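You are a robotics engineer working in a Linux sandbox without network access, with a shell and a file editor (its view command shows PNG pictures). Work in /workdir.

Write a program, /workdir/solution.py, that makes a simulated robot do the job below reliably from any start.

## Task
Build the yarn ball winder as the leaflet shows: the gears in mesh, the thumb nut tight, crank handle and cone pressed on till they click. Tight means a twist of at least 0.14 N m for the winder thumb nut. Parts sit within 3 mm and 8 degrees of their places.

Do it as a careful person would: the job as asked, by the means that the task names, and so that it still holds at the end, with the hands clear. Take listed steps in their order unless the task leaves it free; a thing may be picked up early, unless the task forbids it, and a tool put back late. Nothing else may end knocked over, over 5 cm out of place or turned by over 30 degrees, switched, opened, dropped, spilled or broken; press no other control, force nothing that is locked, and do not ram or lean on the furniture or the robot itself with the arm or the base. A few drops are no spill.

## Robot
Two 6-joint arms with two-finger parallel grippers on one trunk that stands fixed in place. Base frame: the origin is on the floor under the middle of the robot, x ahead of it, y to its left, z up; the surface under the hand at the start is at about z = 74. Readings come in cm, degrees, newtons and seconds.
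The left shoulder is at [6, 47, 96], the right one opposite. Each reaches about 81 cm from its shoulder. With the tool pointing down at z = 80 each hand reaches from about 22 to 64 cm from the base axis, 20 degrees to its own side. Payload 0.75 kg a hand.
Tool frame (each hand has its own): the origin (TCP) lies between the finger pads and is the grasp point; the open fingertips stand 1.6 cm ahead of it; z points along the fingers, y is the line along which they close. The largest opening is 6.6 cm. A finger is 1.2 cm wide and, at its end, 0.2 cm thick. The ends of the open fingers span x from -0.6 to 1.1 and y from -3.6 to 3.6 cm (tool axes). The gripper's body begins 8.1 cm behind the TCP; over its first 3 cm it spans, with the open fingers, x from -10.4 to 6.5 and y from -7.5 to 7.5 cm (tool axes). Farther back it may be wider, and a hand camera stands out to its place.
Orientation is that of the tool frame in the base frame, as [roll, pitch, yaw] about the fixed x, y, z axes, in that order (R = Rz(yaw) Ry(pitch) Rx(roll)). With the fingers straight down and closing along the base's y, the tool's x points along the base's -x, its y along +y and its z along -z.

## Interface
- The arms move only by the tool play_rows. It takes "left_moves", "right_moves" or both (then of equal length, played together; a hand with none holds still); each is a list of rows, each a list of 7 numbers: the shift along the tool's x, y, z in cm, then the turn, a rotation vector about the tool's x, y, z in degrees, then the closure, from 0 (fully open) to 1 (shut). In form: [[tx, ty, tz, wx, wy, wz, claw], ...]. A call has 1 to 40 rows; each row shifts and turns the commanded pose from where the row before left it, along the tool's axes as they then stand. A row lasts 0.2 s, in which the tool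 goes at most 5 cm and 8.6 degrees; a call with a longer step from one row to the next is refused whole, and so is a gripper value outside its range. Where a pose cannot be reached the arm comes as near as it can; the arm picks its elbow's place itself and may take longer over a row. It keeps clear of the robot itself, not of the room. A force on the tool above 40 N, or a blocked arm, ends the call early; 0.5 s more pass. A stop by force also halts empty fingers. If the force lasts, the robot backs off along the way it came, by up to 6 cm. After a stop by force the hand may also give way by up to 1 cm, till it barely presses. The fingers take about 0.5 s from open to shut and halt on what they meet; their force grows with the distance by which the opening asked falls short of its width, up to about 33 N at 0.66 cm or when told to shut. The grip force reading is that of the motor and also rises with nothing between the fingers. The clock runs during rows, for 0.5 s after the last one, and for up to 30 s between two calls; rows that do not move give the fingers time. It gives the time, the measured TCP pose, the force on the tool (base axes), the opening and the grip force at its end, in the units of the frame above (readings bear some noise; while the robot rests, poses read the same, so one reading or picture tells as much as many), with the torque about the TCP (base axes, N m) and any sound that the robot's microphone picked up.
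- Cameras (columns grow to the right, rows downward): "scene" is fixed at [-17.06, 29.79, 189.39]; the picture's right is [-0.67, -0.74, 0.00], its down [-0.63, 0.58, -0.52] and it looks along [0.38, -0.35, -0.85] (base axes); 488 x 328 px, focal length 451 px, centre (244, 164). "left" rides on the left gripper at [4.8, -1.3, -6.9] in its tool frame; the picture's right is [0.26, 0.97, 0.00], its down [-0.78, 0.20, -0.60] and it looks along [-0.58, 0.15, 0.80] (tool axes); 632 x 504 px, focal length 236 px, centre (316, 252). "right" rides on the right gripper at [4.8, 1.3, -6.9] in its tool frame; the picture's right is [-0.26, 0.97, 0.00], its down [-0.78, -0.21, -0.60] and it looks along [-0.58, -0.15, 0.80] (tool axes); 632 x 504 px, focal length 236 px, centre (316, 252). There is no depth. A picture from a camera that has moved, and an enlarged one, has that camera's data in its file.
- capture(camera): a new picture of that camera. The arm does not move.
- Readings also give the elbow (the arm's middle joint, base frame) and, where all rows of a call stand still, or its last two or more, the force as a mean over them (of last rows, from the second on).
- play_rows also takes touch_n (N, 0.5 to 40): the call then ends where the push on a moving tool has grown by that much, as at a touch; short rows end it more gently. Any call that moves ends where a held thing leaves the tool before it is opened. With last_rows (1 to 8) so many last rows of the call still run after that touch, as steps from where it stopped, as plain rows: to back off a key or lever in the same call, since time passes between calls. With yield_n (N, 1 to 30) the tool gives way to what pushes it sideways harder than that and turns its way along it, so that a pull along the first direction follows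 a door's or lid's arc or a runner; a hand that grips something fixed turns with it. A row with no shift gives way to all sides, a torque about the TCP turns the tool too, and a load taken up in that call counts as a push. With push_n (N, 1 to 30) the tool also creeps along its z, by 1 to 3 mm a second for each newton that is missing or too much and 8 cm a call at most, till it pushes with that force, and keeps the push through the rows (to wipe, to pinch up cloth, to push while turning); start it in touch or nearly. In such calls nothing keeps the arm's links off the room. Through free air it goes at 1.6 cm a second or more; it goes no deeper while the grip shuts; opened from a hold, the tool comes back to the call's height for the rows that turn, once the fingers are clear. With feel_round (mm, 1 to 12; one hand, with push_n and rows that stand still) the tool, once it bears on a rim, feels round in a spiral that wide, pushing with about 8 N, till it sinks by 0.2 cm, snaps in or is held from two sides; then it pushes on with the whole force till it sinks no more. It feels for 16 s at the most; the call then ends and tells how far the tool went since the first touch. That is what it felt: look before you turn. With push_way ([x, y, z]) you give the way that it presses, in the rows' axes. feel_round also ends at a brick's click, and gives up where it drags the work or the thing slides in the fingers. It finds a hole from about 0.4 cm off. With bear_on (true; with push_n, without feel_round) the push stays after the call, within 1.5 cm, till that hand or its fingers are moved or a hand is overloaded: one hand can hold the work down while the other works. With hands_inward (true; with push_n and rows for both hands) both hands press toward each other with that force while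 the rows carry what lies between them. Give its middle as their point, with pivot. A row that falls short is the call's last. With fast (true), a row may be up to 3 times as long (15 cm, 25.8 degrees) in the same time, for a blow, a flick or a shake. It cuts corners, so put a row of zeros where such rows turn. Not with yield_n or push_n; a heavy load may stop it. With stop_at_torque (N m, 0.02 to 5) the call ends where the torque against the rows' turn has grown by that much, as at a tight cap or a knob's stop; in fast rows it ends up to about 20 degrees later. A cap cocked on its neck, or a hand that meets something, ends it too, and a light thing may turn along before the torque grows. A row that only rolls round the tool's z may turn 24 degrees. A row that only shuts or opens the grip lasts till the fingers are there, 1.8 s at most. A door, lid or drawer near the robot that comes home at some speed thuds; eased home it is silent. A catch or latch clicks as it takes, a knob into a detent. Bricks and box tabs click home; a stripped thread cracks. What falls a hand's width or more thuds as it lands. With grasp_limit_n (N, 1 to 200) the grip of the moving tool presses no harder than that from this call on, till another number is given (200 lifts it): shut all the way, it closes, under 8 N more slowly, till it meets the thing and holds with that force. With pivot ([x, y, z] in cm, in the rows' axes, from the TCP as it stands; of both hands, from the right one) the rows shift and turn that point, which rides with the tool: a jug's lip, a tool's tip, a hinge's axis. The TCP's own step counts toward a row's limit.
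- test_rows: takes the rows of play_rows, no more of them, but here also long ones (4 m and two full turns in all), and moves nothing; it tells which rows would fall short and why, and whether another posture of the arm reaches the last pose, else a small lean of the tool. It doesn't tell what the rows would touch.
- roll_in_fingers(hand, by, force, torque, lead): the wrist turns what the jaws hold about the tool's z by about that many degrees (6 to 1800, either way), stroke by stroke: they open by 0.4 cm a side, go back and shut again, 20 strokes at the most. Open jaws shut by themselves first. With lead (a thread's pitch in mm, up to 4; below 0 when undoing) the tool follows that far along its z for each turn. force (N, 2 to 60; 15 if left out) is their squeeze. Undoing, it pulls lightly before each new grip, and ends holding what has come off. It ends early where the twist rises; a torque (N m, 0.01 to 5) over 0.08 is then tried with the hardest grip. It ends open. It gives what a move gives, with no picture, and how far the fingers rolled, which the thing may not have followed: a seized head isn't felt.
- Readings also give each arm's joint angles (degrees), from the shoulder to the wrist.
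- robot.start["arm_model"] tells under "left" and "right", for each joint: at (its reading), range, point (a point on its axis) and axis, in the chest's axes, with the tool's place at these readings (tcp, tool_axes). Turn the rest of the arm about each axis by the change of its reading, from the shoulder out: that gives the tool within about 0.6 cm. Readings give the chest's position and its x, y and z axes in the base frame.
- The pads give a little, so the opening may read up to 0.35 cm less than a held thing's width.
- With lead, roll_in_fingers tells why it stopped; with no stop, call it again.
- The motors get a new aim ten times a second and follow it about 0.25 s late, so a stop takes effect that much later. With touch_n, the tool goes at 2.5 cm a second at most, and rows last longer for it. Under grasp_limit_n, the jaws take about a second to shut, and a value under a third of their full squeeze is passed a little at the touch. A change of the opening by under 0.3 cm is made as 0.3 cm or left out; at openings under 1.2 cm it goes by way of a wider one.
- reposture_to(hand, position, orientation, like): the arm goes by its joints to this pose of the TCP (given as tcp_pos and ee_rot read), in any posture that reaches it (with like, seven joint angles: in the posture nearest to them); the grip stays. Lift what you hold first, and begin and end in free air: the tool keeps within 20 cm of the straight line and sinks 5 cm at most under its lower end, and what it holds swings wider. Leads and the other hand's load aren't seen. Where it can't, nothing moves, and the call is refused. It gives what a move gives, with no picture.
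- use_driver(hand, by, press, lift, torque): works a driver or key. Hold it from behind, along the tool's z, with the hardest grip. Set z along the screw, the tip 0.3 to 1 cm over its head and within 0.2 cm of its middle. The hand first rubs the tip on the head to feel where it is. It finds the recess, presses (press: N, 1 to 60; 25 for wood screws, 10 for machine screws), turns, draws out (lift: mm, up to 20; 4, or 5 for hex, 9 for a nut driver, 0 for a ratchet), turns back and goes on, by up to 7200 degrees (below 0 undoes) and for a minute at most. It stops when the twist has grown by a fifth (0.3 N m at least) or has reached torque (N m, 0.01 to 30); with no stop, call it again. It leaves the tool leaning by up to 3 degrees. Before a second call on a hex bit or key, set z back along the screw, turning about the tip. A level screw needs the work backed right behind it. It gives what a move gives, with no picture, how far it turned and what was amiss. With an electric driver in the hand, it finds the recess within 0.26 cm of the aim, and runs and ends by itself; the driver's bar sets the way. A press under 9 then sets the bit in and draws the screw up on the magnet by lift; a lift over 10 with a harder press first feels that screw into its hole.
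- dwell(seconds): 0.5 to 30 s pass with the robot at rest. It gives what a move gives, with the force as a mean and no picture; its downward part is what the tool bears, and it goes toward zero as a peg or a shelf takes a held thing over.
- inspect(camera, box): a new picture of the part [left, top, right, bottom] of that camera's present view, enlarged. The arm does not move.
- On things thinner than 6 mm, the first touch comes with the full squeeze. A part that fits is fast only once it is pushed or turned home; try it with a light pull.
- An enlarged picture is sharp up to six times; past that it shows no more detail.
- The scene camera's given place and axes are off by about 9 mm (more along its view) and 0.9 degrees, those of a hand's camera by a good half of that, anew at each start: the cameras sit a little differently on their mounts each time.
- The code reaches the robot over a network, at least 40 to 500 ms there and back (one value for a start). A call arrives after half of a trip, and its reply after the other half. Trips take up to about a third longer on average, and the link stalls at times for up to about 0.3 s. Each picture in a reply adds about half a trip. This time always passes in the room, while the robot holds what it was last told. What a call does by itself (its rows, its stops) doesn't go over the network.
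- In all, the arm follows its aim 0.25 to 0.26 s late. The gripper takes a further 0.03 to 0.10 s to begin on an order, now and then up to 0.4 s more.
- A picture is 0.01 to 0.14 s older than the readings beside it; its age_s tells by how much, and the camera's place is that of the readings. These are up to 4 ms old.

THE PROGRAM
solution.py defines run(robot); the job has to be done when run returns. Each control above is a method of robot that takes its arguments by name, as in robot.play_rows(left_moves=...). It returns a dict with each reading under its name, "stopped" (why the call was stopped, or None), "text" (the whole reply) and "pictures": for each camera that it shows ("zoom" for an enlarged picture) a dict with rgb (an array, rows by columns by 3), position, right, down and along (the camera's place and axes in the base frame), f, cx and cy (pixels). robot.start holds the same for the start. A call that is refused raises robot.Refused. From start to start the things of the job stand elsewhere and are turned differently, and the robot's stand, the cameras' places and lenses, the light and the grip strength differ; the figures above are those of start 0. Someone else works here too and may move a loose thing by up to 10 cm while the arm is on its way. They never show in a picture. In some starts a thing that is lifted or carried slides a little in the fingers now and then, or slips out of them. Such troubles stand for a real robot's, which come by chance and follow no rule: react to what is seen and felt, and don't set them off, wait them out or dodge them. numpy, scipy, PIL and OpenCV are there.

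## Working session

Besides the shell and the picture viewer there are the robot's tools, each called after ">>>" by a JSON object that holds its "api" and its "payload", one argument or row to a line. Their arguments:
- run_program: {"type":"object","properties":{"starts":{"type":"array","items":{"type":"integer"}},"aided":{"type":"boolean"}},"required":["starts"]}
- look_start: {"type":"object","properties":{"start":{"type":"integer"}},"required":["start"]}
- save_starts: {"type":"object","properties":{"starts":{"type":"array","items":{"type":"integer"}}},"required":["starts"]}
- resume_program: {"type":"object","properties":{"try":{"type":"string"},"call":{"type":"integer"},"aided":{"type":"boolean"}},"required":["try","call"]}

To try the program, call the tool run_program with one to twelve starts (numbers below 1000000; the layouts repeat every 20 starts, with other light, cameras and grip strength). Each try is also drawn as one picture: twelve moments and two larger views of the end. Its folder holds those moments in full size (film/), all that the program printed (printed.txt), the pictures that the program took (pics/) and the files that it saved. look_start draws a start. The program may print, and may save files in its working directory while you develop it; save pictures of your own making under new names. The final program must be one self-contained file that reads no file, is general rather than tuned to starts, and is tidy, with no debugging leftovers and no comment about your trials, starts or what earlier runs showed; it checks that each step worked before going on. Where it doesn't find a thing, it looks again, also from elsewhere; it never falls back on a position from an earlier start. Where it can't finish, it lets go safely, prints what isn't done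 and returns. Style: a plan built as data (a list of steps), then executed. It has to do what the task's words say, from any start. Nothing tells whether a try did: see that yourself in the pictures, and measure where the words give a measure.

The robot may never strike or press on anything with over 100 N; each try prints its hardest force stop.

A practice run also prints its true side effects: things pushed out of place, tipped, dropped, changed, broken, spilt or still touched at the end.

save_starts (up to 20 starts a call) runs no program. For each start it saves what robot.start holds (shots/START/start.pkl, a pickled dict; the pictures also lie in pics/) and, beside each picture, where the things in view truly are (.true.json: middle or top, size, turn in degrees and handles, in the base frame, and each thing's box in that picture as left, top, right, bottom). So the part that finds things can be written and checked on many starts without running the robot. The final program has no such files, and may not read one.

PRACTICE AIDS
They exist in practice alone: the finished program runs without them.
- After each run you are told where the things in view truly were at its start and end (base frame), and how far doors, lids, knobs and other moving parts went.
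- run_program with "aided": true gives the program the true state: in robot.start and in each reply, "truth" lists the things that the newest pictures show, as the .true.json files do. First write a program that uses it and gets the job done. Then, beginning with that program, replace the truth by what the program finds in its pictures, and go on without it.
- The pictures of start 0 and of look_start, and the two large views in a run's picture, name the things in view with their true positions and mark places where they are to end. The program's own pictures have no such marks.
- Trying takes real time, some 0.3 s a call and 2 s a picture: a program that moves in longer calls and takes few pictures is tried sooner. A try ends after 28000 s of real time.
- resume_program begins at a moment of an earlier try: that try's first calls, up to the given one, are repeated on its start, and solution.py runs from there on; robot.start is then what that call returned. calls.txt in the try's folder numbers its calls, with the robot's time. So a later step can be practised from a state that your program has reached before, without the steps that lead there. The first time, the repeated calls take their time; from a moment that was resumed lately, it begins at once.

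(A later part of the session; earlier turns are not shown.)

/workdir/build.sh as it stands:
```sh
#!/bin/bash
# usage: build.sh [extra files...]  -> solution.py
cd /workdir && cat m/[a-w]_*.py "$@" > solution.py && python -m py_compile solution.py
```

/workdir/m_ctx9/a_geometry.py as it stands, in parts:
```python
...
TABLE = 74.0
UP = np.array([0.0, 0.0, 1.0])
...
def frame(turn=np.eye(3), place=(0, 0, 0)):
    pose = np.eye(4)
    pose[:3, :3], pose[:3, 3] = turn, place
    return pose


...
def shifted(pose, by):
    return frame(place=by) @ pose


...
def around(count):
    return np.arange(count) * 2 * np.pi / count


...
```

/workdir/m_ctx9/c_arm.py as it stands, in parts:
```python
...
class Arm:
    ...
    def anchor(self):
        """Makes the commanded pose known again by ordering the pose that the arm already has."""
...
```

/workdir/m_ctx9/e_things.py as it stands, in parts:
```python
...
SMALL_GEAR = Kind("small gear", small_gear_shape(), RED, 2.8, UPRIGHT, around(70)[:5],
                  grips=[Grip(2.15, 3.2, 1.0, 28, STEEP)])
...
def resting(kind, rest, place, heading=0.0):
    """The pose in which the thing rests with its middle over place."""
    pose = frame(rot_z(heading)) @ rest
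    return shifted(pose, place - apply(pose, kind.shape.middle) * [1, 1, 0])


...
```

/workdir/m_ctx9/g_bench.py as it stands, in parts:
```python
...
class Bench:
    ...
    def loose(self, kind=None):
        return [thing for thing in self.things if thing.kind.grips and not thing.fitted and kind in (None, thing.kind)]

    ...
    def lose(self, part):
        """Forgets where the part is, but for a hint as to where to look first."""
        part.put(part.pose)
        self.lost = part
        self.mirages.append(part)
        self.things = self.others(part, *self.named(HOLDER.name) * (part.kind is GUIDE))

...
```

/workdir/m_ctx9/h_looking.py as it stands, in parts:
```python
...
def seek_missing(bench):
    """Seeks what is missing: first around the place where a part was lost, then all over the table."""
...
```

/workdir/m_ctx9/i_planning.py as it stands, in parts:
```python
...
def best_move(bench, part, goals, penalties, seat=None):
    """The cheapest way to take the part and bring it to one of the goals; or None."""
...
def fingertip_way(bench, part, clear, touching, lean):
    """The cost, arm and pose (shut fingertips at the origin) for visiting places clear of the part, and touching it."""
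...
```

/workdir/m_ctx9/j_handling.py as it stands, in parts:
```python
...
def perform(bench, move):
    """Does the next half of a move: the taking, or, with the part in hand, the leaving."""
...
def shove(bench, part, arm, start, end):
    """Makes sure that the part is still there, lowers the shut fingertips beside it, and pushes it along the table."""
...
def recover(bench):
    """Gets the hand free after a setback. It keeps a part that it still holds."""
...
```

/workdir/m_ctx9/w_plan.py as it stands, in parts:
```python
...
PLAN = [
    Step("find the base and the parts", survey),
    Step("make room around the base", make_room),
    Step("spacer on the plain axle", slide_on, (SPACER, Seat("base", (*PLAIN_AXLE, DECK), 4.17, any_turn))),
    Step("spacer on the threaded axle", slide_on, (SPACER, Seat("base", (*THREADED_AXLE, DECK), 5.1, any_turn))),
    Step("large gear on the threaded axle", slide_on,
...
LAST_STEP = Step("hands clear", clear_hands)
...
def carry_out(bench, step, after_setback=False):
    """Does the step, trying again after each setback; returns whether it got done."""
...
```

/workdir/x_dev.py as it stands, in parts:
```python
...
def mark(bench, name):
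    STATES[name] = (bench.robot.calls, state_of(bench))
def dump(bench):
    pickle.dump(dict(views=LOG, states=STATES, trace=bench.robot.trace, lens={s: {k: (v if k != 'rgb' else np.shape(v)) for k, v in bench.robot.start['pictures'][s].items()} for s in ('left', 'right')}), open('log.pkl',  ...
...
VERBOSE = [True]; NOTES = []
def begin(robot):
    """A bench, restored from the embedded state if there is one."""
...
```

View /workdir/v/m.png

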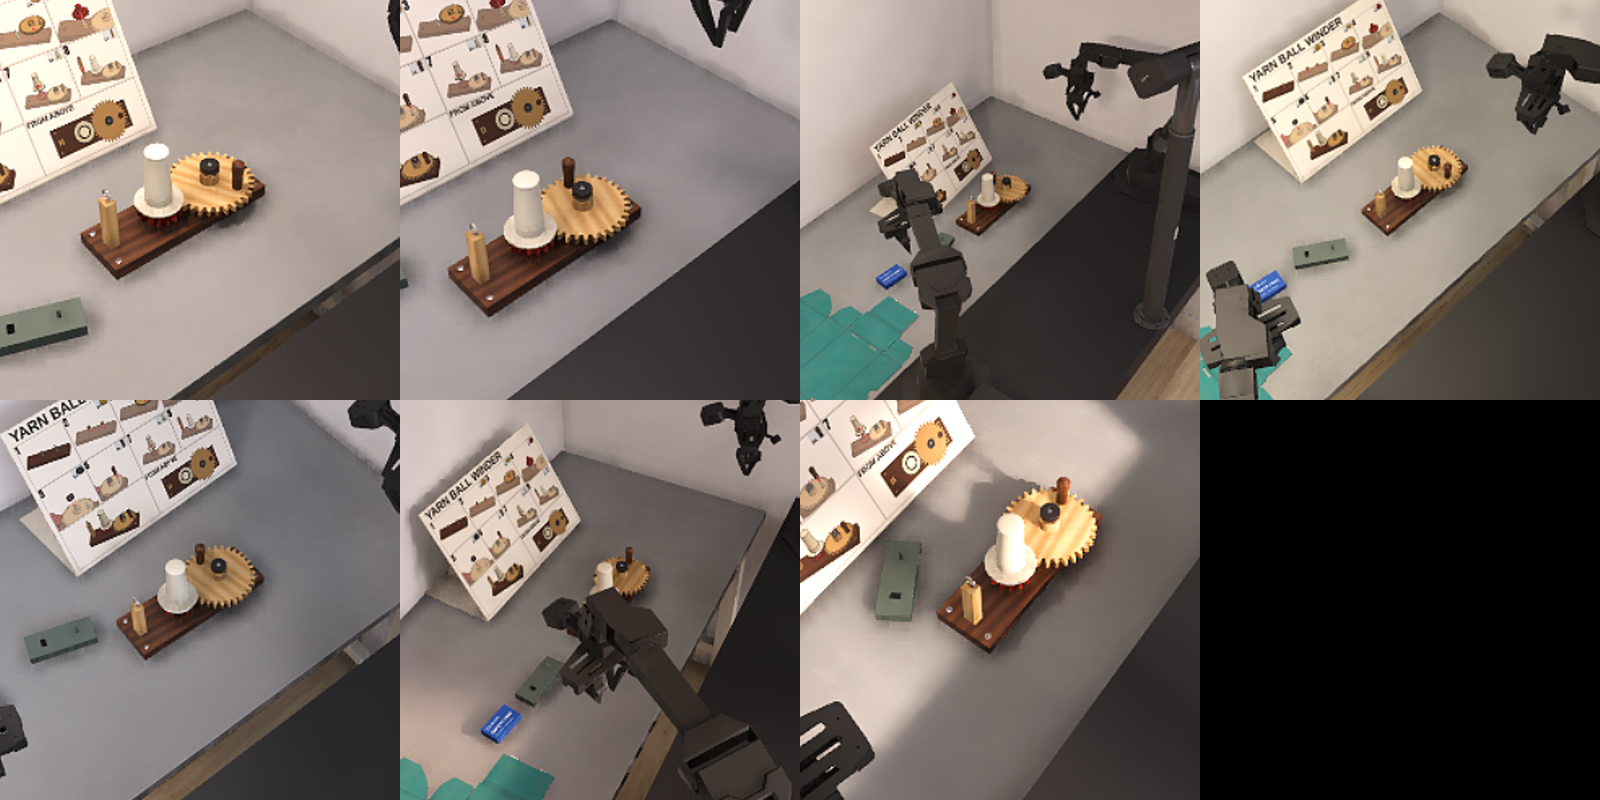

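>>> {"api": "run_program", "payload": {
  "starts": [84,96,97,98,99,100,101]
}}

```text
start 84: the program ran to its end; ended at 1146 s after 514 calls; force stops 0; side effects: none; picture: runs/040_start84/film.png
truly, at the start (base frame, cm): brass spacer middle [59.8, -3.2, 74.5], turned -4.0 degrees; brass spacer middle [34.2, -18.0, 74.5], turned 124.0 degrees; large gear middle [45.4, -41.0, 75.7], turned -172.0 degrees; small gear middle [31.2, -28.8, 76.0], turned -103.0 degrees; yarn guide middle [44.3, 11.1, 80.0], turned -112.0 degrees; winder thumb nut middle [58.7, -11.7, 74.6], turned -90.0 degrees; crank handle middle [30.9, -9.6, 74.9], turned -135.0 degrees; winding cone middle [58.1, -21.2, 76.6], turned 43.0 degrees; parts holder middle [43.2, 8.4, 75.6], turned -112.0 degrees; safety pin box middle [52.5, 24.0, 74.8], turned -97.0 degrees; teal mailer right inner wall middle [42.8, 32.7, 74.1], turned to 0.0 degrees (shut 90.0, open 0.0); teal mailer right wall top middle [42.8, 36.4, 74.1], turned to 0.0 degrees (shut 90.0, open 0.0)
truly, at the end (base frame, cm): brass spacer middle [48.2, -23.7, 76.5], turned -79.0 degrees; brass spacer middle [48.2, -14.5, 76.5], turned 109.0 degrees; large gear middle [48.2, -23.7, 78.7], turned -150.0 degrees; small gear middle [48.2, -14.5, 79.0], turned -95.0 degrees; yarn guide middle [48.2, -6.3, 80.2], turned -90.0 degrees; winder thumb nut middle [48.2, -23.7, 80.6], turned -20.0 degrees; crank handle middle [44.4, -25.9, 80.7], turned 136.0 degrees; winding cone middle [48.2, -14.5, 83.8], turned 145.0 degrees; teal mailer right front ear middle [33.1, 41.1, 74.1], turned to -0.0 degrees (shut 90.0, open 0.0); teal mailer right inner wall middle [42.8, 32.7, 74.1], turned to 0.0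 degrees (shut 90.0, open 0.0); teal mailer right wall top middle [42.8, 36.4, 74.1], turned to 0.0 degrees (shut 90.0, open 0.0); teal mailer right outer wall middle [42.8, 40.2, 74.1], turned to 0.0 degrees (shut 90.0, open 0.0); teal mailer front wall middle [33.0, 54.0, 74.1], turned to 0.0 degrees (shut 90.0, open 0.0); teal mailer middle [42.8, 54.0, 74.1], turned -90.0 degrees; safety pin box middle [52.5, 24.0, 74.8], turned -97.0 degrees; parts holder middle [43.2, 8.4, 75.6], turned -112.0 degrees
truly, parts that move: teal mailer right inner wall turns from 90 (shut) to 0 (open) degrees: 0 at the start, 0 to 0 on the way, 0 at the end; teal mailer right wall top turns from 90 (shut) to 0 (open) degrees: 0 at the start, 0 to 0 on the way, 0 at the end; teal mailer right front ear turns from 90 (shut) to 0 (open) degrees: -0 at the start, -0 to -0 on the way, -0 at the end; teal mailer right outer wall turns from 90 (shut) to 0 (open) degrees: 0 at the start, 0 to 0 on the way, 0 at the end; teal mailer front wall turns from 90 (shut) to 0 (open) degrees: 0 at the start, 0 to 0 on the way, 0 at the end; teal mailer right back ear turns from 90 (shut) to 0 (open) degrees: 0 at the start, 0 to 0 on the way, 0 at the end; teal mailer right lid wing turns from 90 (shut) to 0 (open) degrees: 0 at the start, 0 to 0 on the way, 0 at the end
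make room around the base: the cone is not where it was
The winder is built.

start 96: the program ran to its end; ended at 944 s after 486 calls; force stops 0; side effects: none; picture: runs/040_start96/film.png
truly, at the start (base frame, cm): brass spacer middle [31.0, -37.3, 74.5], turned -18.0 degrees; brass spacer middle [24.1, -39.2, 74.5], turned -63.0 degrees; large gear middle [52.6, -41.3, 75.7], turned -123.0 degrees; small gear middle [31.4, -2.2, 76.0], turned 18.0 degrees; yarn guide middle [45.4, 10.3, 80.0], turned -111.0 degrees; winder thumb nut middle [33.8, -22.1, 74.6], turned 155.0 degrees; crank handle middle [33.5, -11.2, 74.9], turned -149.0 degrees; winding cone middle [33.0, -51.8, 76.6], turned 19.0 degrees; parts holder middle [44.4, 7.5, 75.6], turned -111.0 degrees; safety pin box middle [47.5, 24.0, 74.8], turned -97.0 degrees; teal mailer right inner wall middle [37.8, 32.7, 74.1], turned to 0.0 degrees (shut 90.0, open 0.0)
truly, at the end (base frame, cm): brass spacer middle [43.2, -14.5, 76.5], turned 13.0 degrees; large gear middle [43.2, -23.7, 78.7], turned -85.0 degrees; small gear middle [43.2, -14.5, 79.0], turned -11.0 degrees; yarn guide middle [43.2, -6.3, 80.2], turned -90.0 degrees; winder thumb nut middle [43.2, -23.7, 80.6], turned 155.0 degrees; crank handle middle [43.6, -28.1, 80.7], turned -82.0 degrees; winding cone middle [43.2, -14.5, 83.8], turned 136.0 degrees; teal mailer right front ear middle [28.1, 41.1, 74.1], turned to -0.0 degrees (shut 90.0, open 0.0); teal mailer right inner wall middle [37.8, 32.7, 74.1], turned to 0.0 degrees (shut 90.0, open 0.0); teal mailer right wall top middle [37.8, 36.4, 74.1], turned to 0.0 degrees (shut 90.0, open 0.0); teal mailer right outer wall middle [37.8, 40.2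, 74.1], turned to 0.0 degrees (shut 90.0, open 0.0); teal mailer front wall middle [28.0, 54.0, 74.1], turned to 0.0 degrees (shut 90.0, open 0.0); safety pin box middle [47.5, 24.0, 74.8], turned -97.0 degrees; teal mailer right back ear middle [47.5, 41.1, 74.1], turned to 0.0 degrees (shut 90.0, open 0.0); teal mailer middle [37.8, 54.0, 74.1], turned -90.0 degrees; teal mailer back wall middle [47.7, 54.0, 74.1], turned to -0.0 degrees (shut 90.0, open 0.0)
truly, parts that move: teal mailer right inner wall turns from 90 (shut) to 0 (open) degrees: 0 at the start, 0 to 0 on the way, 0 at the end; teal mailer right front ear turns from 90 (shut) to 0 (open) degrees: -0 at the start, -0 to -0 on the way, -0 at the end; teal mailer right wall top turns from 90 (shut) to 0 (open) degrees: 0 at the start, 0 to 0 on the way, 0 at the end; teal mailer right outer wall turns from 90 (shut) to 0 (open) degrees: 0 at the start, 0 to 0 on the way, 0 at the end; teal mailer front wall turns from 90 (shut) to 0 (open) degrees: 0 at the start, 0 to 0 on the way, 0 at the end; teal mailer right back ear turns from 90 (shut) to 0 (open) degrees: 0 at the start, 0 to 0 on the way, 0 at the end; teal mailer right lid wing turns from 90 (shut) to 0 (open) degrees: 0 at the start, 0 to 0 on the way, 0 at the end; teal mailer back wall turns from 90 (shut) to 0 (open) degrees: -0 at the start, -0 to -0 on the way, -0 at the end
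The winder is built.

start 97: the program ran to its end; ended at 1041 s after 496 calls; force stops 0; side effects: none; picture: runs/040_start97/film.png
truly, at the start (base frame, cm): brass spacer middle [45.0, -13.6, 74.5], turned -132.0 degrees; brass spacer middle [63.0, -4.6, 74.5], turned 19.0 degrees; large gear middle [56.2, -39.0, 75.7], turned -6.0 degrees; small gear middle [38.9, 12.9, 76.0], turned -163.0 degrees; yarn guide middle [63.1, 10.3, 80.0], turned -98.0 degrees; winder thumb nut middle [36.9, -4.6, 74.6], turned 92.0 degrees; crank handle middle [38.1, -13.8, 74.9], turned -117.0 degrees; winding cone middle [35.8, -23.2, 76.6], turned -166.0 degrees; parts holder middle [62.7, 7.3, 75.6], turned -98.0 degrees; safety pin box middle [57.5, 29.0, 74.8], turned -97.0 degrees; teal mailer right inner wall middle [47.8, 37.7, 74.1], turned to 0.0 degrees (shut 90.0, open 0.0); teal mailer right wall top middle [47.8, 41.4, 74.1], turned to 0.0 degrees (shut 90.0, open 0.0)
truly, at the end (base frame, cm): brass spacer middle [53.2, -9.5, 76.5], turned -132.0 degrees; brass spacer middle [53.2, -18.7, 76.5], turned 82.0 degrees; large gear middle [53.2, -18.7, 78.7], turned 21.0 degrees; small gear middle [53.2, -9.5, 79.0], turned 106.0 degrees; yarn guide middle [53.2, -1.3, 80.2], turned -90.0 degrees; winder thumb nut middle [53.2, -18.7, 80.6], turned 143.0 degrees; crank handle middle [57.3, -17.1, 80.7], turned -83.0 degrees; winding cone middle [53.2, -9.5, 83.8], turned 82.0 degrees; teal mailer right front ear middle [38.1, 46.1, 74.1], turned to -0.0 degrees (shut 90.0, open 0.0); teal mailer right inner wall middle [47.8, 37.7, 74.1], turned to 0.0 degrees (shut 90.0, open 0.0); teal mailer right wall top middle [47.8, 41.4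, 74.1], turned to 0.0 degrees (shut 90.0, open 0.0); teal mailer right outer wall middle [47.8, 45.2, 74.1], turned to 0.0 degrees (shut 90.0, open 0.0); teal mailer front wall middle [38.0, 59.0, 74.1], turned to 0.0 degrees (shut 90.0, open 0.0); safety pin box middle [57.5, 29.0, 74.8], turned -97.0 degrees
truly, parts that move: teal mailer right inner wall turns from 90 (shut) to 0 (open) degrees: 0 at the start, 0 to 0 on the way, 0 at the end; teal mailer right wall top turns from 90 (shut) to 0 (open) degrees: 0 at the start, 0 to 0 on the way, 0 at the end; teal mailer right front ear turns from 90 (shut) to 0 (open) degrees: -0 at the start, -0 to -0 on the way, -0 at the end; teal mailer right outer wall turns from 90 (shut) to 0 (open) degrees: 0 at the start, 0 to 0 on the way, 0 at the end; teal mailer front wall turns from 90 (shut) to 0 (open) degrees: 0 at the start, 0 to 0 on the way, 0 at the end; teal mailer right back ear turns from 90 (shut) to 0 (open) degrees: 0 at the start, 0 to 0 on the way, 0 at the end; teal mailer right lid wing turns from 90 (shut) to 0 (open) degrees: 0 at the start, 0 to 0 on the way, 0 at the end
The winder is built.

start 98: the program ran to its end; ended at 1144 s after 575 calls; force stops 0; side effects: none; picture: runs/040_start98/film.png
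truly, at the start (base frame, cm): brass spacer middle [29.3, -32.0, 74.5], turned -23.0 degrees; brass spacer middle [28.4, 13.4, 74.5], turned 59.0 degrees; large gear middle [48.8, -38.3, 75.7], turned 145.0 degrees; small gear middle [33.6, 21.5, 76.0], turned 66.0 degrees; yarn guide middle [45.8, 14.8, 80.0], turned -62.0 degrees; winder thumb nut middle [30.4, -12.8, 74.6], turned 6.0 degrees; crank handle middle [53.6, -9.6, 74.9], turned 65.0 degrees; winding cone middle [55.7, -15.9, 76.5], turned 50.0 degrees; parts holder middle [47.2, 12.1, 75.6], turned -62.0 degrees; safety pin box middle [47.5, 29.0, 74.8], turned -97.0 degrees; leaflet middle [74.6, -11.5, 87.3], turned -89.0 degrees; teal mailer right inner wall middle [37.8, 37.7, 74.1], turned to 0.0 degrees (shut 90.0, open 0.0)
truly, at the end (base frame, cm): brass spacer middle [43.2, -18.7, 76.5], turned 85.0 degrees; large gear middle [43.2, -18.7, 78.7], turned 156.0 degrees; small gear middle [43.2, -9.5, 79.0], turned 29.0 degrees; yarn guide middle [43.2, -1.3, 80.2], turned -90.0 degrees; winder thumb nut middle [43.2, -18.7, 80.6], turned 5.0 degrees; crank handle middle [39.2, -16.9, 80.7], turned -103.0 degrees; winding cone middle [43.2, -9.5, 83.8], turned 146.0 degrees; teal mailer right inner wall middle [37.8, 37.7, 74.1], turned to 0.0 degrees (shut 90.0, open 0.0); teal mailer right front ear middle [28.1, 46.1, 74.1], turned to -0.0 degrees (shut 90.0, open 0.0); teal mailer right wall top middle [37.8, 41.4, 74.1], turned to 0.0 degrees (shut 90.0, open 0.0); teal mailer right outer wall middle [37.8, 45.2, 74.1], turned to 0.0 degrees (shut 90.0, open 0.0); safety pin box middle [47.5, 29.0, 74.8], turned -97.0 degrees; teal mailer right back ear middle [47.5, 46.1, 74.1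], turned to 0.0 degrees (shut 90.0, open 0.0); teal mailer front wall middle [28.0, 59.0, 74.1], turned to 0.0 degrees (shut 90.0, open 0.0); parts holder middle [46.9, 12.4, 75.6], turned -62.0 degrees; teal mailer middle [37.8, 59.0, 74.1], turned -90.0 degrees
truly, parts that move: teal mailer right inner wall turns from 90 (shut) to 0 (open) degrees: 0 at the start, 0 to 0 on the way, 0 at the end; teal mailer right front ear turns from 90 (shut) to 0 (open) degrees: -0 at the start, -0 to -0 on the way, -0 at the end; teal mailer right wall top turns from 90 (shut) to 0 (open) degrees: 0 at the start, 0 to 0 on the way, 0 at the end; teal mailer right outer wall turns from 90 (shut) to 0 (open) degrees: 0 at the start, 0 to 0 on the way, 0 at the end; teal mailer right back ear turns from 90 (shut) to 0 (open) degrees: 0 at the start, 0 to 0 on the way, 0 at the end; teal mailer front wall turns from 90 (shut) to 0 (open) degrees: 0 at the start, 0 to 0 on the way, 0 at the end; teal mailer right lid wing turns from 90 (shut) to 0 (open) degrees: 0 at the start, 0 to 0 on the way, 0 at the end
large gear on the threaded axle: the large gear is not where it was
large gear on the threaded axle: the right arm stopped in row 6 (right hand): the held thing left the tool; the commanded pose is now the measured one
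The winder is built.

start 99: the program ran to its end; ended at 994 s after 476 calls; force stops 0; side effects: none; picture: runs/040_start99/film.png
truly, at the start (base frame, cm): brass spacer middle [40.9, 13.7, 74.5], turned 8.0 degrees; brass spacer middle [34.6, -22.4, 74.5], turned -149.0 degrees; large gear middle [64.4, -38.4, 75.7], turned -145.0 degrees; small gear middle [30.7, 6.3, 76.0], turned -43.0 degrees; yarn guide middle [50.7, 14.3, 80.0], turned -98.0 degrees; winder thumb nut middle [32.3, -5.4, 74.6], turned -50.0 degrees; crank handle middle [33.0, 17.1, 74.9], turned 121.0 degrees; winding cone middle [30.5, -44.2, 76.6], turned -92.0 degrees; parts holder middle [50.3, 11.3, 75.6], turned -98.0 degrees; safety pin box middle [47.5, 29.0, 74.8], turned -97.0 degrees; teal mailer right inner wall middle [37.8, 37.7, 74.1], turned to 0.0 degrees (shut 90.0, open 0.0); teal mailer right wall top middle [37.8, 41.4, 74.1], turned to 0.0 degrees (shut 90.0, open 0.0); leaflet middle [67.6, -2.2, 87.3], turned -86.0 degrees; teal mailer right outer wall middle [37.8, 45.2, 74.1], turned to 0.0 degrees (shut 90.0, open 0.0); teal mailer right front ear middle [28.1, 46.1, 74.1], turned to -0.0 degrees (shut 90.0, open 0.0)
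truly, at the end (base frame, cm): brass spacer middle [43.2, -18.7, 76.5], turned -85.0 degrees; large gear middle [43.2, -18.7, 78.7], turned -98.0 degrees; small gear middle [43.2, -9.5, 79.0], turned -83.0 degrees; yarn guide middle [43.2, -1.3, 80.2], turned -90.0 degrees; winder thumb nut middle [43.2, -18.7, 80.6], turned -66.0 degrees; crank handle middle [42.6, -23.0, 80.7], turned 22.0 degrees; winding cone middle [43.2, -9.5, 83.8], turned 176.0 degrees; teal mailer right inner wall middle [37.8, 37.7, 74.1], turned to 0.0 degrees (shut 90.0, open 0.0); teal mailer right front ear middle [28.1, 46.1, 74.1], turned to -0.0 degrees (shut 90.0, open 0.0); teal mailer right wall top middle [37.8, 41.4, 74.1], turned to 0.0 degrees (shut 90.0, open 0.0); teal mailer right outer wall middle [37.8, 45.2, 74.1], turned to 0.0 degrees (shut 90.0, open 0.0); safety pin box middle [47.5, 29.0, 74.8], turned -97.0 degrees; teal mailer right back ear middle [47.5, 46.1, 74.1], turned to 0.0 degrees (shut 90.0, open 0.0); teal mailer front wall middle [28.0, 59.0, 74.1], turned to 0.0 degrees (shut 90.0, open 0.0); teal mailer middle [37.8, 59.0, 74.1], turned -90.0 degrees
truly, parts that move: teal mailer right inner wall turns from 90 (shut) to 0 (open) degrees: 0 at the start, 0 to 0 on the way, 0 at the end; teal mailer right wall top turns from 90 (shut) to 0 (open) degrees: 0 at the start, 0 to 0 on the way, 0 at the end; teal mailer right outer wall turns from 90 (shut) to 0 (open) degrees: 0 at the start, 0 to 0 on the way, 0 at the end; teal mailer right front ear turns from 90 (shut) to 0 (open) degrees: -0 at the start, -0 to -0 on the way, -0 at the end; teal mailer right back ear turns from 90 (shut) to 0 (open) degrees: 0 at the start, 0 to 0 on the way, 0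 at the end; teal mailer front wall turns from 90 (shut) to 0 (open) degrees: 0 at the start, 0 to 0 on the way, 0 at the end; teal mailer lid turns from 90 (shut) to 0 (open) degrees: -0 at the start, -0 to -0 on the way, -0 at the end
spacer on the threaded axle: the spacer is not where it was
yarn guide in its slot: the yarn guide lies otherwise than it did
The winder is built.

start 100: the program ran to its end; ended at 949 s after 442 calls; force stops 0; side effects: none; picture: runs/040_start100/film.png
truly, at the start (base frame, cm): brass spacer middle [31.8, 10.5, 74.5], turned 23.0 degrees; brass spacer middle [22.8, -25.4, 74.5], turned 44.0 degrees; large gear middle [38.0, -42.6, 75.7], turned 104.0 degrees; small gear middle [49.3, -2.7, 76.0], turned 87.0 degrees; yarn guide middle [45.2, 13.0, 80.0], turned -90.0 degrees; winder thumb nut middle [21.4, -6.6, 74.6], turned -87.0 degrees; crank handle middle [40.6, -4.2, 76.9], turned -117.0 degrees; winding cone middle [52.4, -18.5, 76.6], turned -33.0 degrees; parts holder middle [45.2, 10.0, 75.6], turned -90.0 degrees; safety pin box middle [42.5, 29.0, 74.8], turned -97.0 degrees; leaflet middle [67.1, -6.3, 87.3], turned -90.0 degrees; teal mailer right inner wall middle [32.8, 37.7, 74.1], turned to 0.0 degrees (shut 90.0, open 0.0); teal mailer right wall top middle [32.8, 41.4, 74.1], turned to 0.0 degrees (shut 90.0, open 0.0)
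truly, at the end (base frame, cm): brass spacer middle [38.2, -18.7, 76.5], turned -85.0 degrees; large gear middle [38.2, -18.7, 78.7], turned 155.0 degrees; small gear middle [38.2, -9.5, 79.0], turned 107.0 degrees; yarn guide middle [38.2, -1.3, 80.2], turned -90.0 degrees; winder thumb nut middle [38.2, -18.7, 80.6], turned -116.0 degrees; crank handle middle [34.2, -16.9, 80.7], turned 36.0 degrees; winding cone middle [38.2, -9.5, 83.8], turned -129.0 degrees; teal mailer right inner wall middle [32.8, 37.7, 74.1], turned to 0.0 degrees (shut 90.0, open 0.0); teal mailer right wall top middle [32.8, 41.4, 74.1], turned to 0.0 degrees (shut 90.0, open 0.0); teal mailer right outer wall middle [32.8, 45.2, 74.1], turned to 0.0 degrees (shut 90.0, open 0.0); safety pin box middle [42.5, 29.0, 74.8], turned -97.0 degrees; teal mailer right front ear middle [23.1, 46.1, 74.1], turned to -0.0 degrees (shut 90.0, open 0.0); teal mailer right back ear middle [42.5, 46.1, 74.1], turned to 0.0 degrees (shut 90.0, open 0.0); teal mailer front wall middle [23.0, 59.0, 74.1], turned to 0.0 degrees (shut 90.0, open 0.0); teal mailer middle [32.8, 59.0, 74.1], turned -90.0 degrees; parts holder middle [45.0, 10.3, 75.6], turned -88.0 degrees
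truly, parts that move: teal mailer right inner wall turns from 90 (shut) to 0 (open) degrees: 0 at the start, 0 to 0 on the way, 0 at the end; teal mailer right wall top turns from 90 (shut) to 0 (open) degrees: 0 at the start, 0 to 0 on the way, 0 at the end; teal mailer right outer wall turns from 90 (shut) to 0 (open) degrees: 0 at the start, 0 to 0 on the way, 0 at the end; teal mailer right front ear turns from 90 (shut) to 0 (open) degrees: -0 at the start, -0 to -0 on the way, -0 at the end; teal mailer right back ear turns from 90 (shut) to 0 (open) degrees: 0 at the start, 0 to 0 on the way, 0 at the end; teal mailer front wall turns from 90 (shut) to 0 (open) degrees: 0 at the start, 0 to 0 on the way, 0 at the end; teal mailer right lid wing turns from 90 (shut) to 0 (open) degrees: 0 at the start, 0 to 0 on the way, 0 at the end
The winder is built.

start 101: the program ran to its end; ended at 1077 s after 531 calls; force stops 0; side effects: none; picture: runs/040_start101/film.png
truly, at the start (base frame, cm): brass spacer middle [42.6, 9.2, 74.5], turned -38.0 degrees; brass spacer middle [59.5, -14.1, 74.5], turned -99.0 degrees; large gear middle [55.4, -37.5, 75.7], turned -177.0 degrees; small gear middle [59.4, -2.3, 76.0], turned -80.0 degrees; yarn guide middle [54.7, 15.2, 80.0], turned -105.0 degrees; winder thumb nut middle [37.1, 3.8, 74.6], turned 152.0 degrees; crank handle middle [31.7, 10.2, 74.9], turned 133.0 degrees; winding cone middle [60.8, -20.8, 76.6], turned 33.0 degrees; parts holder middle [54.0, 12.3, 75.6], turned -105.0 degrees
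truly, at the end (base frame, cm): brass spacer middle [48.2, -9.5, 76.5], turned -66.0 degrees; large gear middle [48.2, -18.7, 78.7], turned -152.0 degrees; small gear middle [48.2, -9.5, 79.0], turned -141.0 degrees; yarn guide middle [48.2, -1.3, 80.2], turned -89.0 degrees; winder thumb nut middle [48.2, -18.7, 80.6], turned 138.0 degrees; crank handle middle [44.4, -20.8, 80.7], turned 54.0 degrees; winding cone middle [48.2, -9.5, 83.8], turned -137.0 degrees; teal mailer right front ear middle [33.1, 46.1, 74.1], turned to -0.0 degrees (shut 90.0, open 0.0); teal mailer right inner wall middle [42.8, 37.7, 74.1], turned to 0.0 degrees (shut 90.0, open 0.0); teal mailer right wall top middle [42.8, 41.4, 74.1], turned to 0.0 degrees (shut 90.0, open 0.0); teal mailer right outer wall middle [42.8, 45.2, 74.1], turned to 0.0 degrees (shut 90.0, open 0.0); safety pin box middle [52.5, 29.0, 74.8], turned -97.0 degrees; teal mailer front wall middle [33.0, 59.0, 74.1], turned to 0.0 degrees (shut 90.0, open 0.0); teal mailer middle [42.8, 59.0, 74.1], turned -90.0 degrees
truly, parts that move: teal mailer right front ear turns from 90 (shut) to 0 (open) degrees: -0 at the start, -0 to -0 on the way, -0 at the end; teal mailer right inner wall turns from 90 (shut) to 0 (open) degrees: 0 at the start, 0 to 0 on the way, 0 at the end; teal mailer right wall top turns from 90 (shut) to 0 (open) degrees: 0 at the start, 0 to 0 on the way, 0 at the end; teal mailer right outer wall turns from 90 (shut) to 0 (open) degrees: 0 at the start, 0 to 0 on the way, 0 at the end; teal mailer front wall turns from 90 (shut) to 0 (open) degrees: 0 at the start, 0 to 0 on the way, 0 at the end; teal mailer right lid wing turns from 90 (shut) to 0 (open) degrees: 0 at the start, 0 to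 0 on the way, 0 at the end
The winder is built.
```

```bash
cd /workdir && cat > x_run11.py <<'E'

def run(robot):
    bench = begin(robot); VERBOSE[0] = False
    bench.arm.anchor()
    part = bench.loose(SMALL_GEAR)[0]
    goals = np.array([resting(SMALL_GEAR, frame(), np.array([37.0, -19, TABLE]), h) for h in around(12)])
    for _ in range(5):
        try:
            if bench.lost: seek_missing(bench)
            part = bench.loose(SMALL_GEAR)[0]
            if np.linalg.norm(part.middle[:2] - [37, -19]) < 1.5 and not bench.arm.held: break
            perform(bench, best_move(bench, part, goals, np.zeros(len(goals))))
        except Setback as e:
            print(e); recover(bench)
    middle = np.r_[part.middle[:2], TABLE + 0.6]; d = np.array([1., 0, 0])
    start = middle - 4.2 * d; end = middle - 2.9 * d + (40.9 - middle[0]) * d
    cost, arm, hand = fingertip_way(bench, part, start + np.outer((0, 3, 6), UP), [end], 40)
    print('staged at', part.middle, 'cost', cost)
    shove(bench, part, arm, shifted(hand, start), shifted(hand, end))
    bench.lose(part); mark(bench, 'under'); n = len(NOTES)
    print(carry_out(bench, PLAN[5]))
    print(*[l[:150] for l in NOTES[n:] if any(w in l for w in ('found', 'way out', 'move', 'SETBACK', 'drag', 'held'))], sep='\n')
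    carry_out(bench, LAST_STEP)
    dump(bench)
E
./build.sh x_dev.py x_state.py x_run11.py
```

```text
(no output)
```

>>> {"api": "resume_program", "payload": {
  "try": "034_start81",
  "call": 186
}}

```text
start 81: the program ran to its end; ended at 600 s after 86 calls; force stops 0; side effects: none; picture: runs/041_start81/film.png
truly, at the start (base frame, cm): brass spacer middle [42.6, 9.2, 74.5], turned -38.0 degrees; brass spacer middle [59.5, -14.1, 74.5], turned -99.0 degrees; large gear middle [55.4, -37.5, 75.7], turned -177.0 degrees; small gear middle [59.4, -2.3, 76.0], turned -80.0 degrees; yarn guide middle [54.7, 15.2, 80.0], turned -105.0 degrees; winder thumb nut middle [37.1, 3.8, 74.6], turned 152.0 degrees; crank handle middle [31.7, 10.2, 74.9], turned 133.0 degrees; winding cone middle [60.8, -20.8, 76.6], turned 33.0 degrees; parts holder middle [54.0, 12.3, 75.6], turned -105.0 degrees; safety pin box middle [52.5, 29.0, 74.8], turned -97.0 degrees; teal mailer right inner wall middle [42.8, 37.7, 74.1], turned to 0.0 degrees (shut 90.0, open 0.0); teal mailer right wall top middle [42.8, 41.4, 74.1], turned to 0.0 degrees (shut 90.0, open 0.0); leaflet middle [78.1, -9.2, 87.3], turned -93.0 degrees; teal mailer right front ear middle [33.1, 46.1, 74.1], turned to -0.0 degrees (shut 90.0, open 0.0); teal mailer right outer wall middle [42.8, 45.2, 74.1], turned to 0.0 degrees (shut 90.0, open 0.0)
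truly, at the end (base frame, cm): large gear middle [48.2, -18.7, 78.7], turned -150.0 degrees; small gear middle [48.2, -9.5, 79.0], turned -172.0 degrees; yarn guide middle [54.7, 15.2, 80.0], turned -105.0 degrees; winder thumb nut middle [37.1, 3.8, 74.6], turned 152.0 degrees; crank handle middle [31.7, 10.2, 74.9], turned 133.0 degrees; winding cone middle [53.2, -36.9, 76.6], turned 33.0 degrees; teal mailer right front ear middle [33.1, 46.1, 74.1], turned to -0.0 degrees (shut 90.0, open 0.0); teal mailer right inner wall middle [42.8, 37.7, 74.1], turned to 0.0 degrees (shut 90.0, open 0.0); teal mailer right wall top middle [42.8, 41.4, 74.1], turned to 0.0 degrees (shut 90.0, open 0.0); teal mailer right outer wall middle [42.8, 45.2, 74.1], turned to 0.0 degrees (shut 90.0, open 0.0); safety pin box middle [52.5, 29.0, 74.8], turned -97.0 degrees; teal mailer front wall middle [33.0, 59.0, 74.1], turned to 0.0 degrees (shut 90.0, open 0.0); teal mailer middle [42.8, 59.0, 74.1], turned -90.0 degrees
truly, parts that move: teal mailer right inner wall turns from 90 (shut) to 0 (open) degrees: 0 at the start, 0 to 0 on the way, 0 at the end; teal mailer right wall top turns from 90 (shut) to 0 (open) degrees: 0 at the start, 0 to 0 on the way, 0 at the end; teal mailer right front ear turns from 90 (shut) to 0 (open) degrees: -0 at the start, -0 to -0 on the way, -0 at the end; teal mailer right outer wall turns from 90 (shut) to 0 (open) degrees: 0 at the start, 0 to 0 on the way, 0 at the end; teal mailer front wall turns from 90 (shut) to 0 (open) degrees: 0 at the start, 0 to 0 on the way, 0 at the end; teal mailer right back ear turns from 90 (shut) to 0 (open) degrees: 0 at the start, 0 to 0 on the way, 0 at the end
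staged at [ 37.6  -18.38  76.01] cost 0.136708492465867
True
c218 v7 found small gear 0.86 [ 40.75 -18.84  76.  ] 0.00
c218 v7 move cone right take table 22 12 17.38 4.72 [ 61.   -21.    76.49] [ 53.5  -41.35  77.42] 102
c231 v10 held cone s0.63 n71 d[0.01 0.04 0.02] [-0.1 -0.4 -0.5]
c231 v10 move cone right held table 22 12 16.83 4.50 [ 60.64 -21.09  77.8 ] [ 55.68 -40.77  77.42] 102
c233 v11 held cone s0.61 n71 d[ 0.   -0.    0.01] [ 0.1  0.1 -0. ]
c241 v12 move small gear right take table 8 8 1.16 4.50 [ 40.75 -18.84  76.  ] [ 36. -37.  74.] 0
c251 v14 way out small gear [-2.6  1.5  0. ]
c254 v15 held small gear s0.70 n127 d[-0.02 -0.09  0.  ] [0.1 0.4 0.4]
c254 v15 move small gear right held seat 8 8 0.46 4.40 [ 38.09 -17.49  78.04] [48.36 -9.64 76.98] 0
c256 v16 held small gear s0.64 n126 d[ 0.02 -0.01  0.03] [ 0.  -0.3 -0.1]
c262 v18 held small gear s0.64 n126 d[ 0. -0.  0.] [-0.1 -0.  -0.2]
c265 v20 held small gear s0.62 n119 d[-0.01 -0.   -0.02] [-0.1  0.2 -0.2]
```

```bash
cd /workdir && cp final_v2.py solution.py && cmp solution.py final_v2.py && echo restored
```

```text
restored
```

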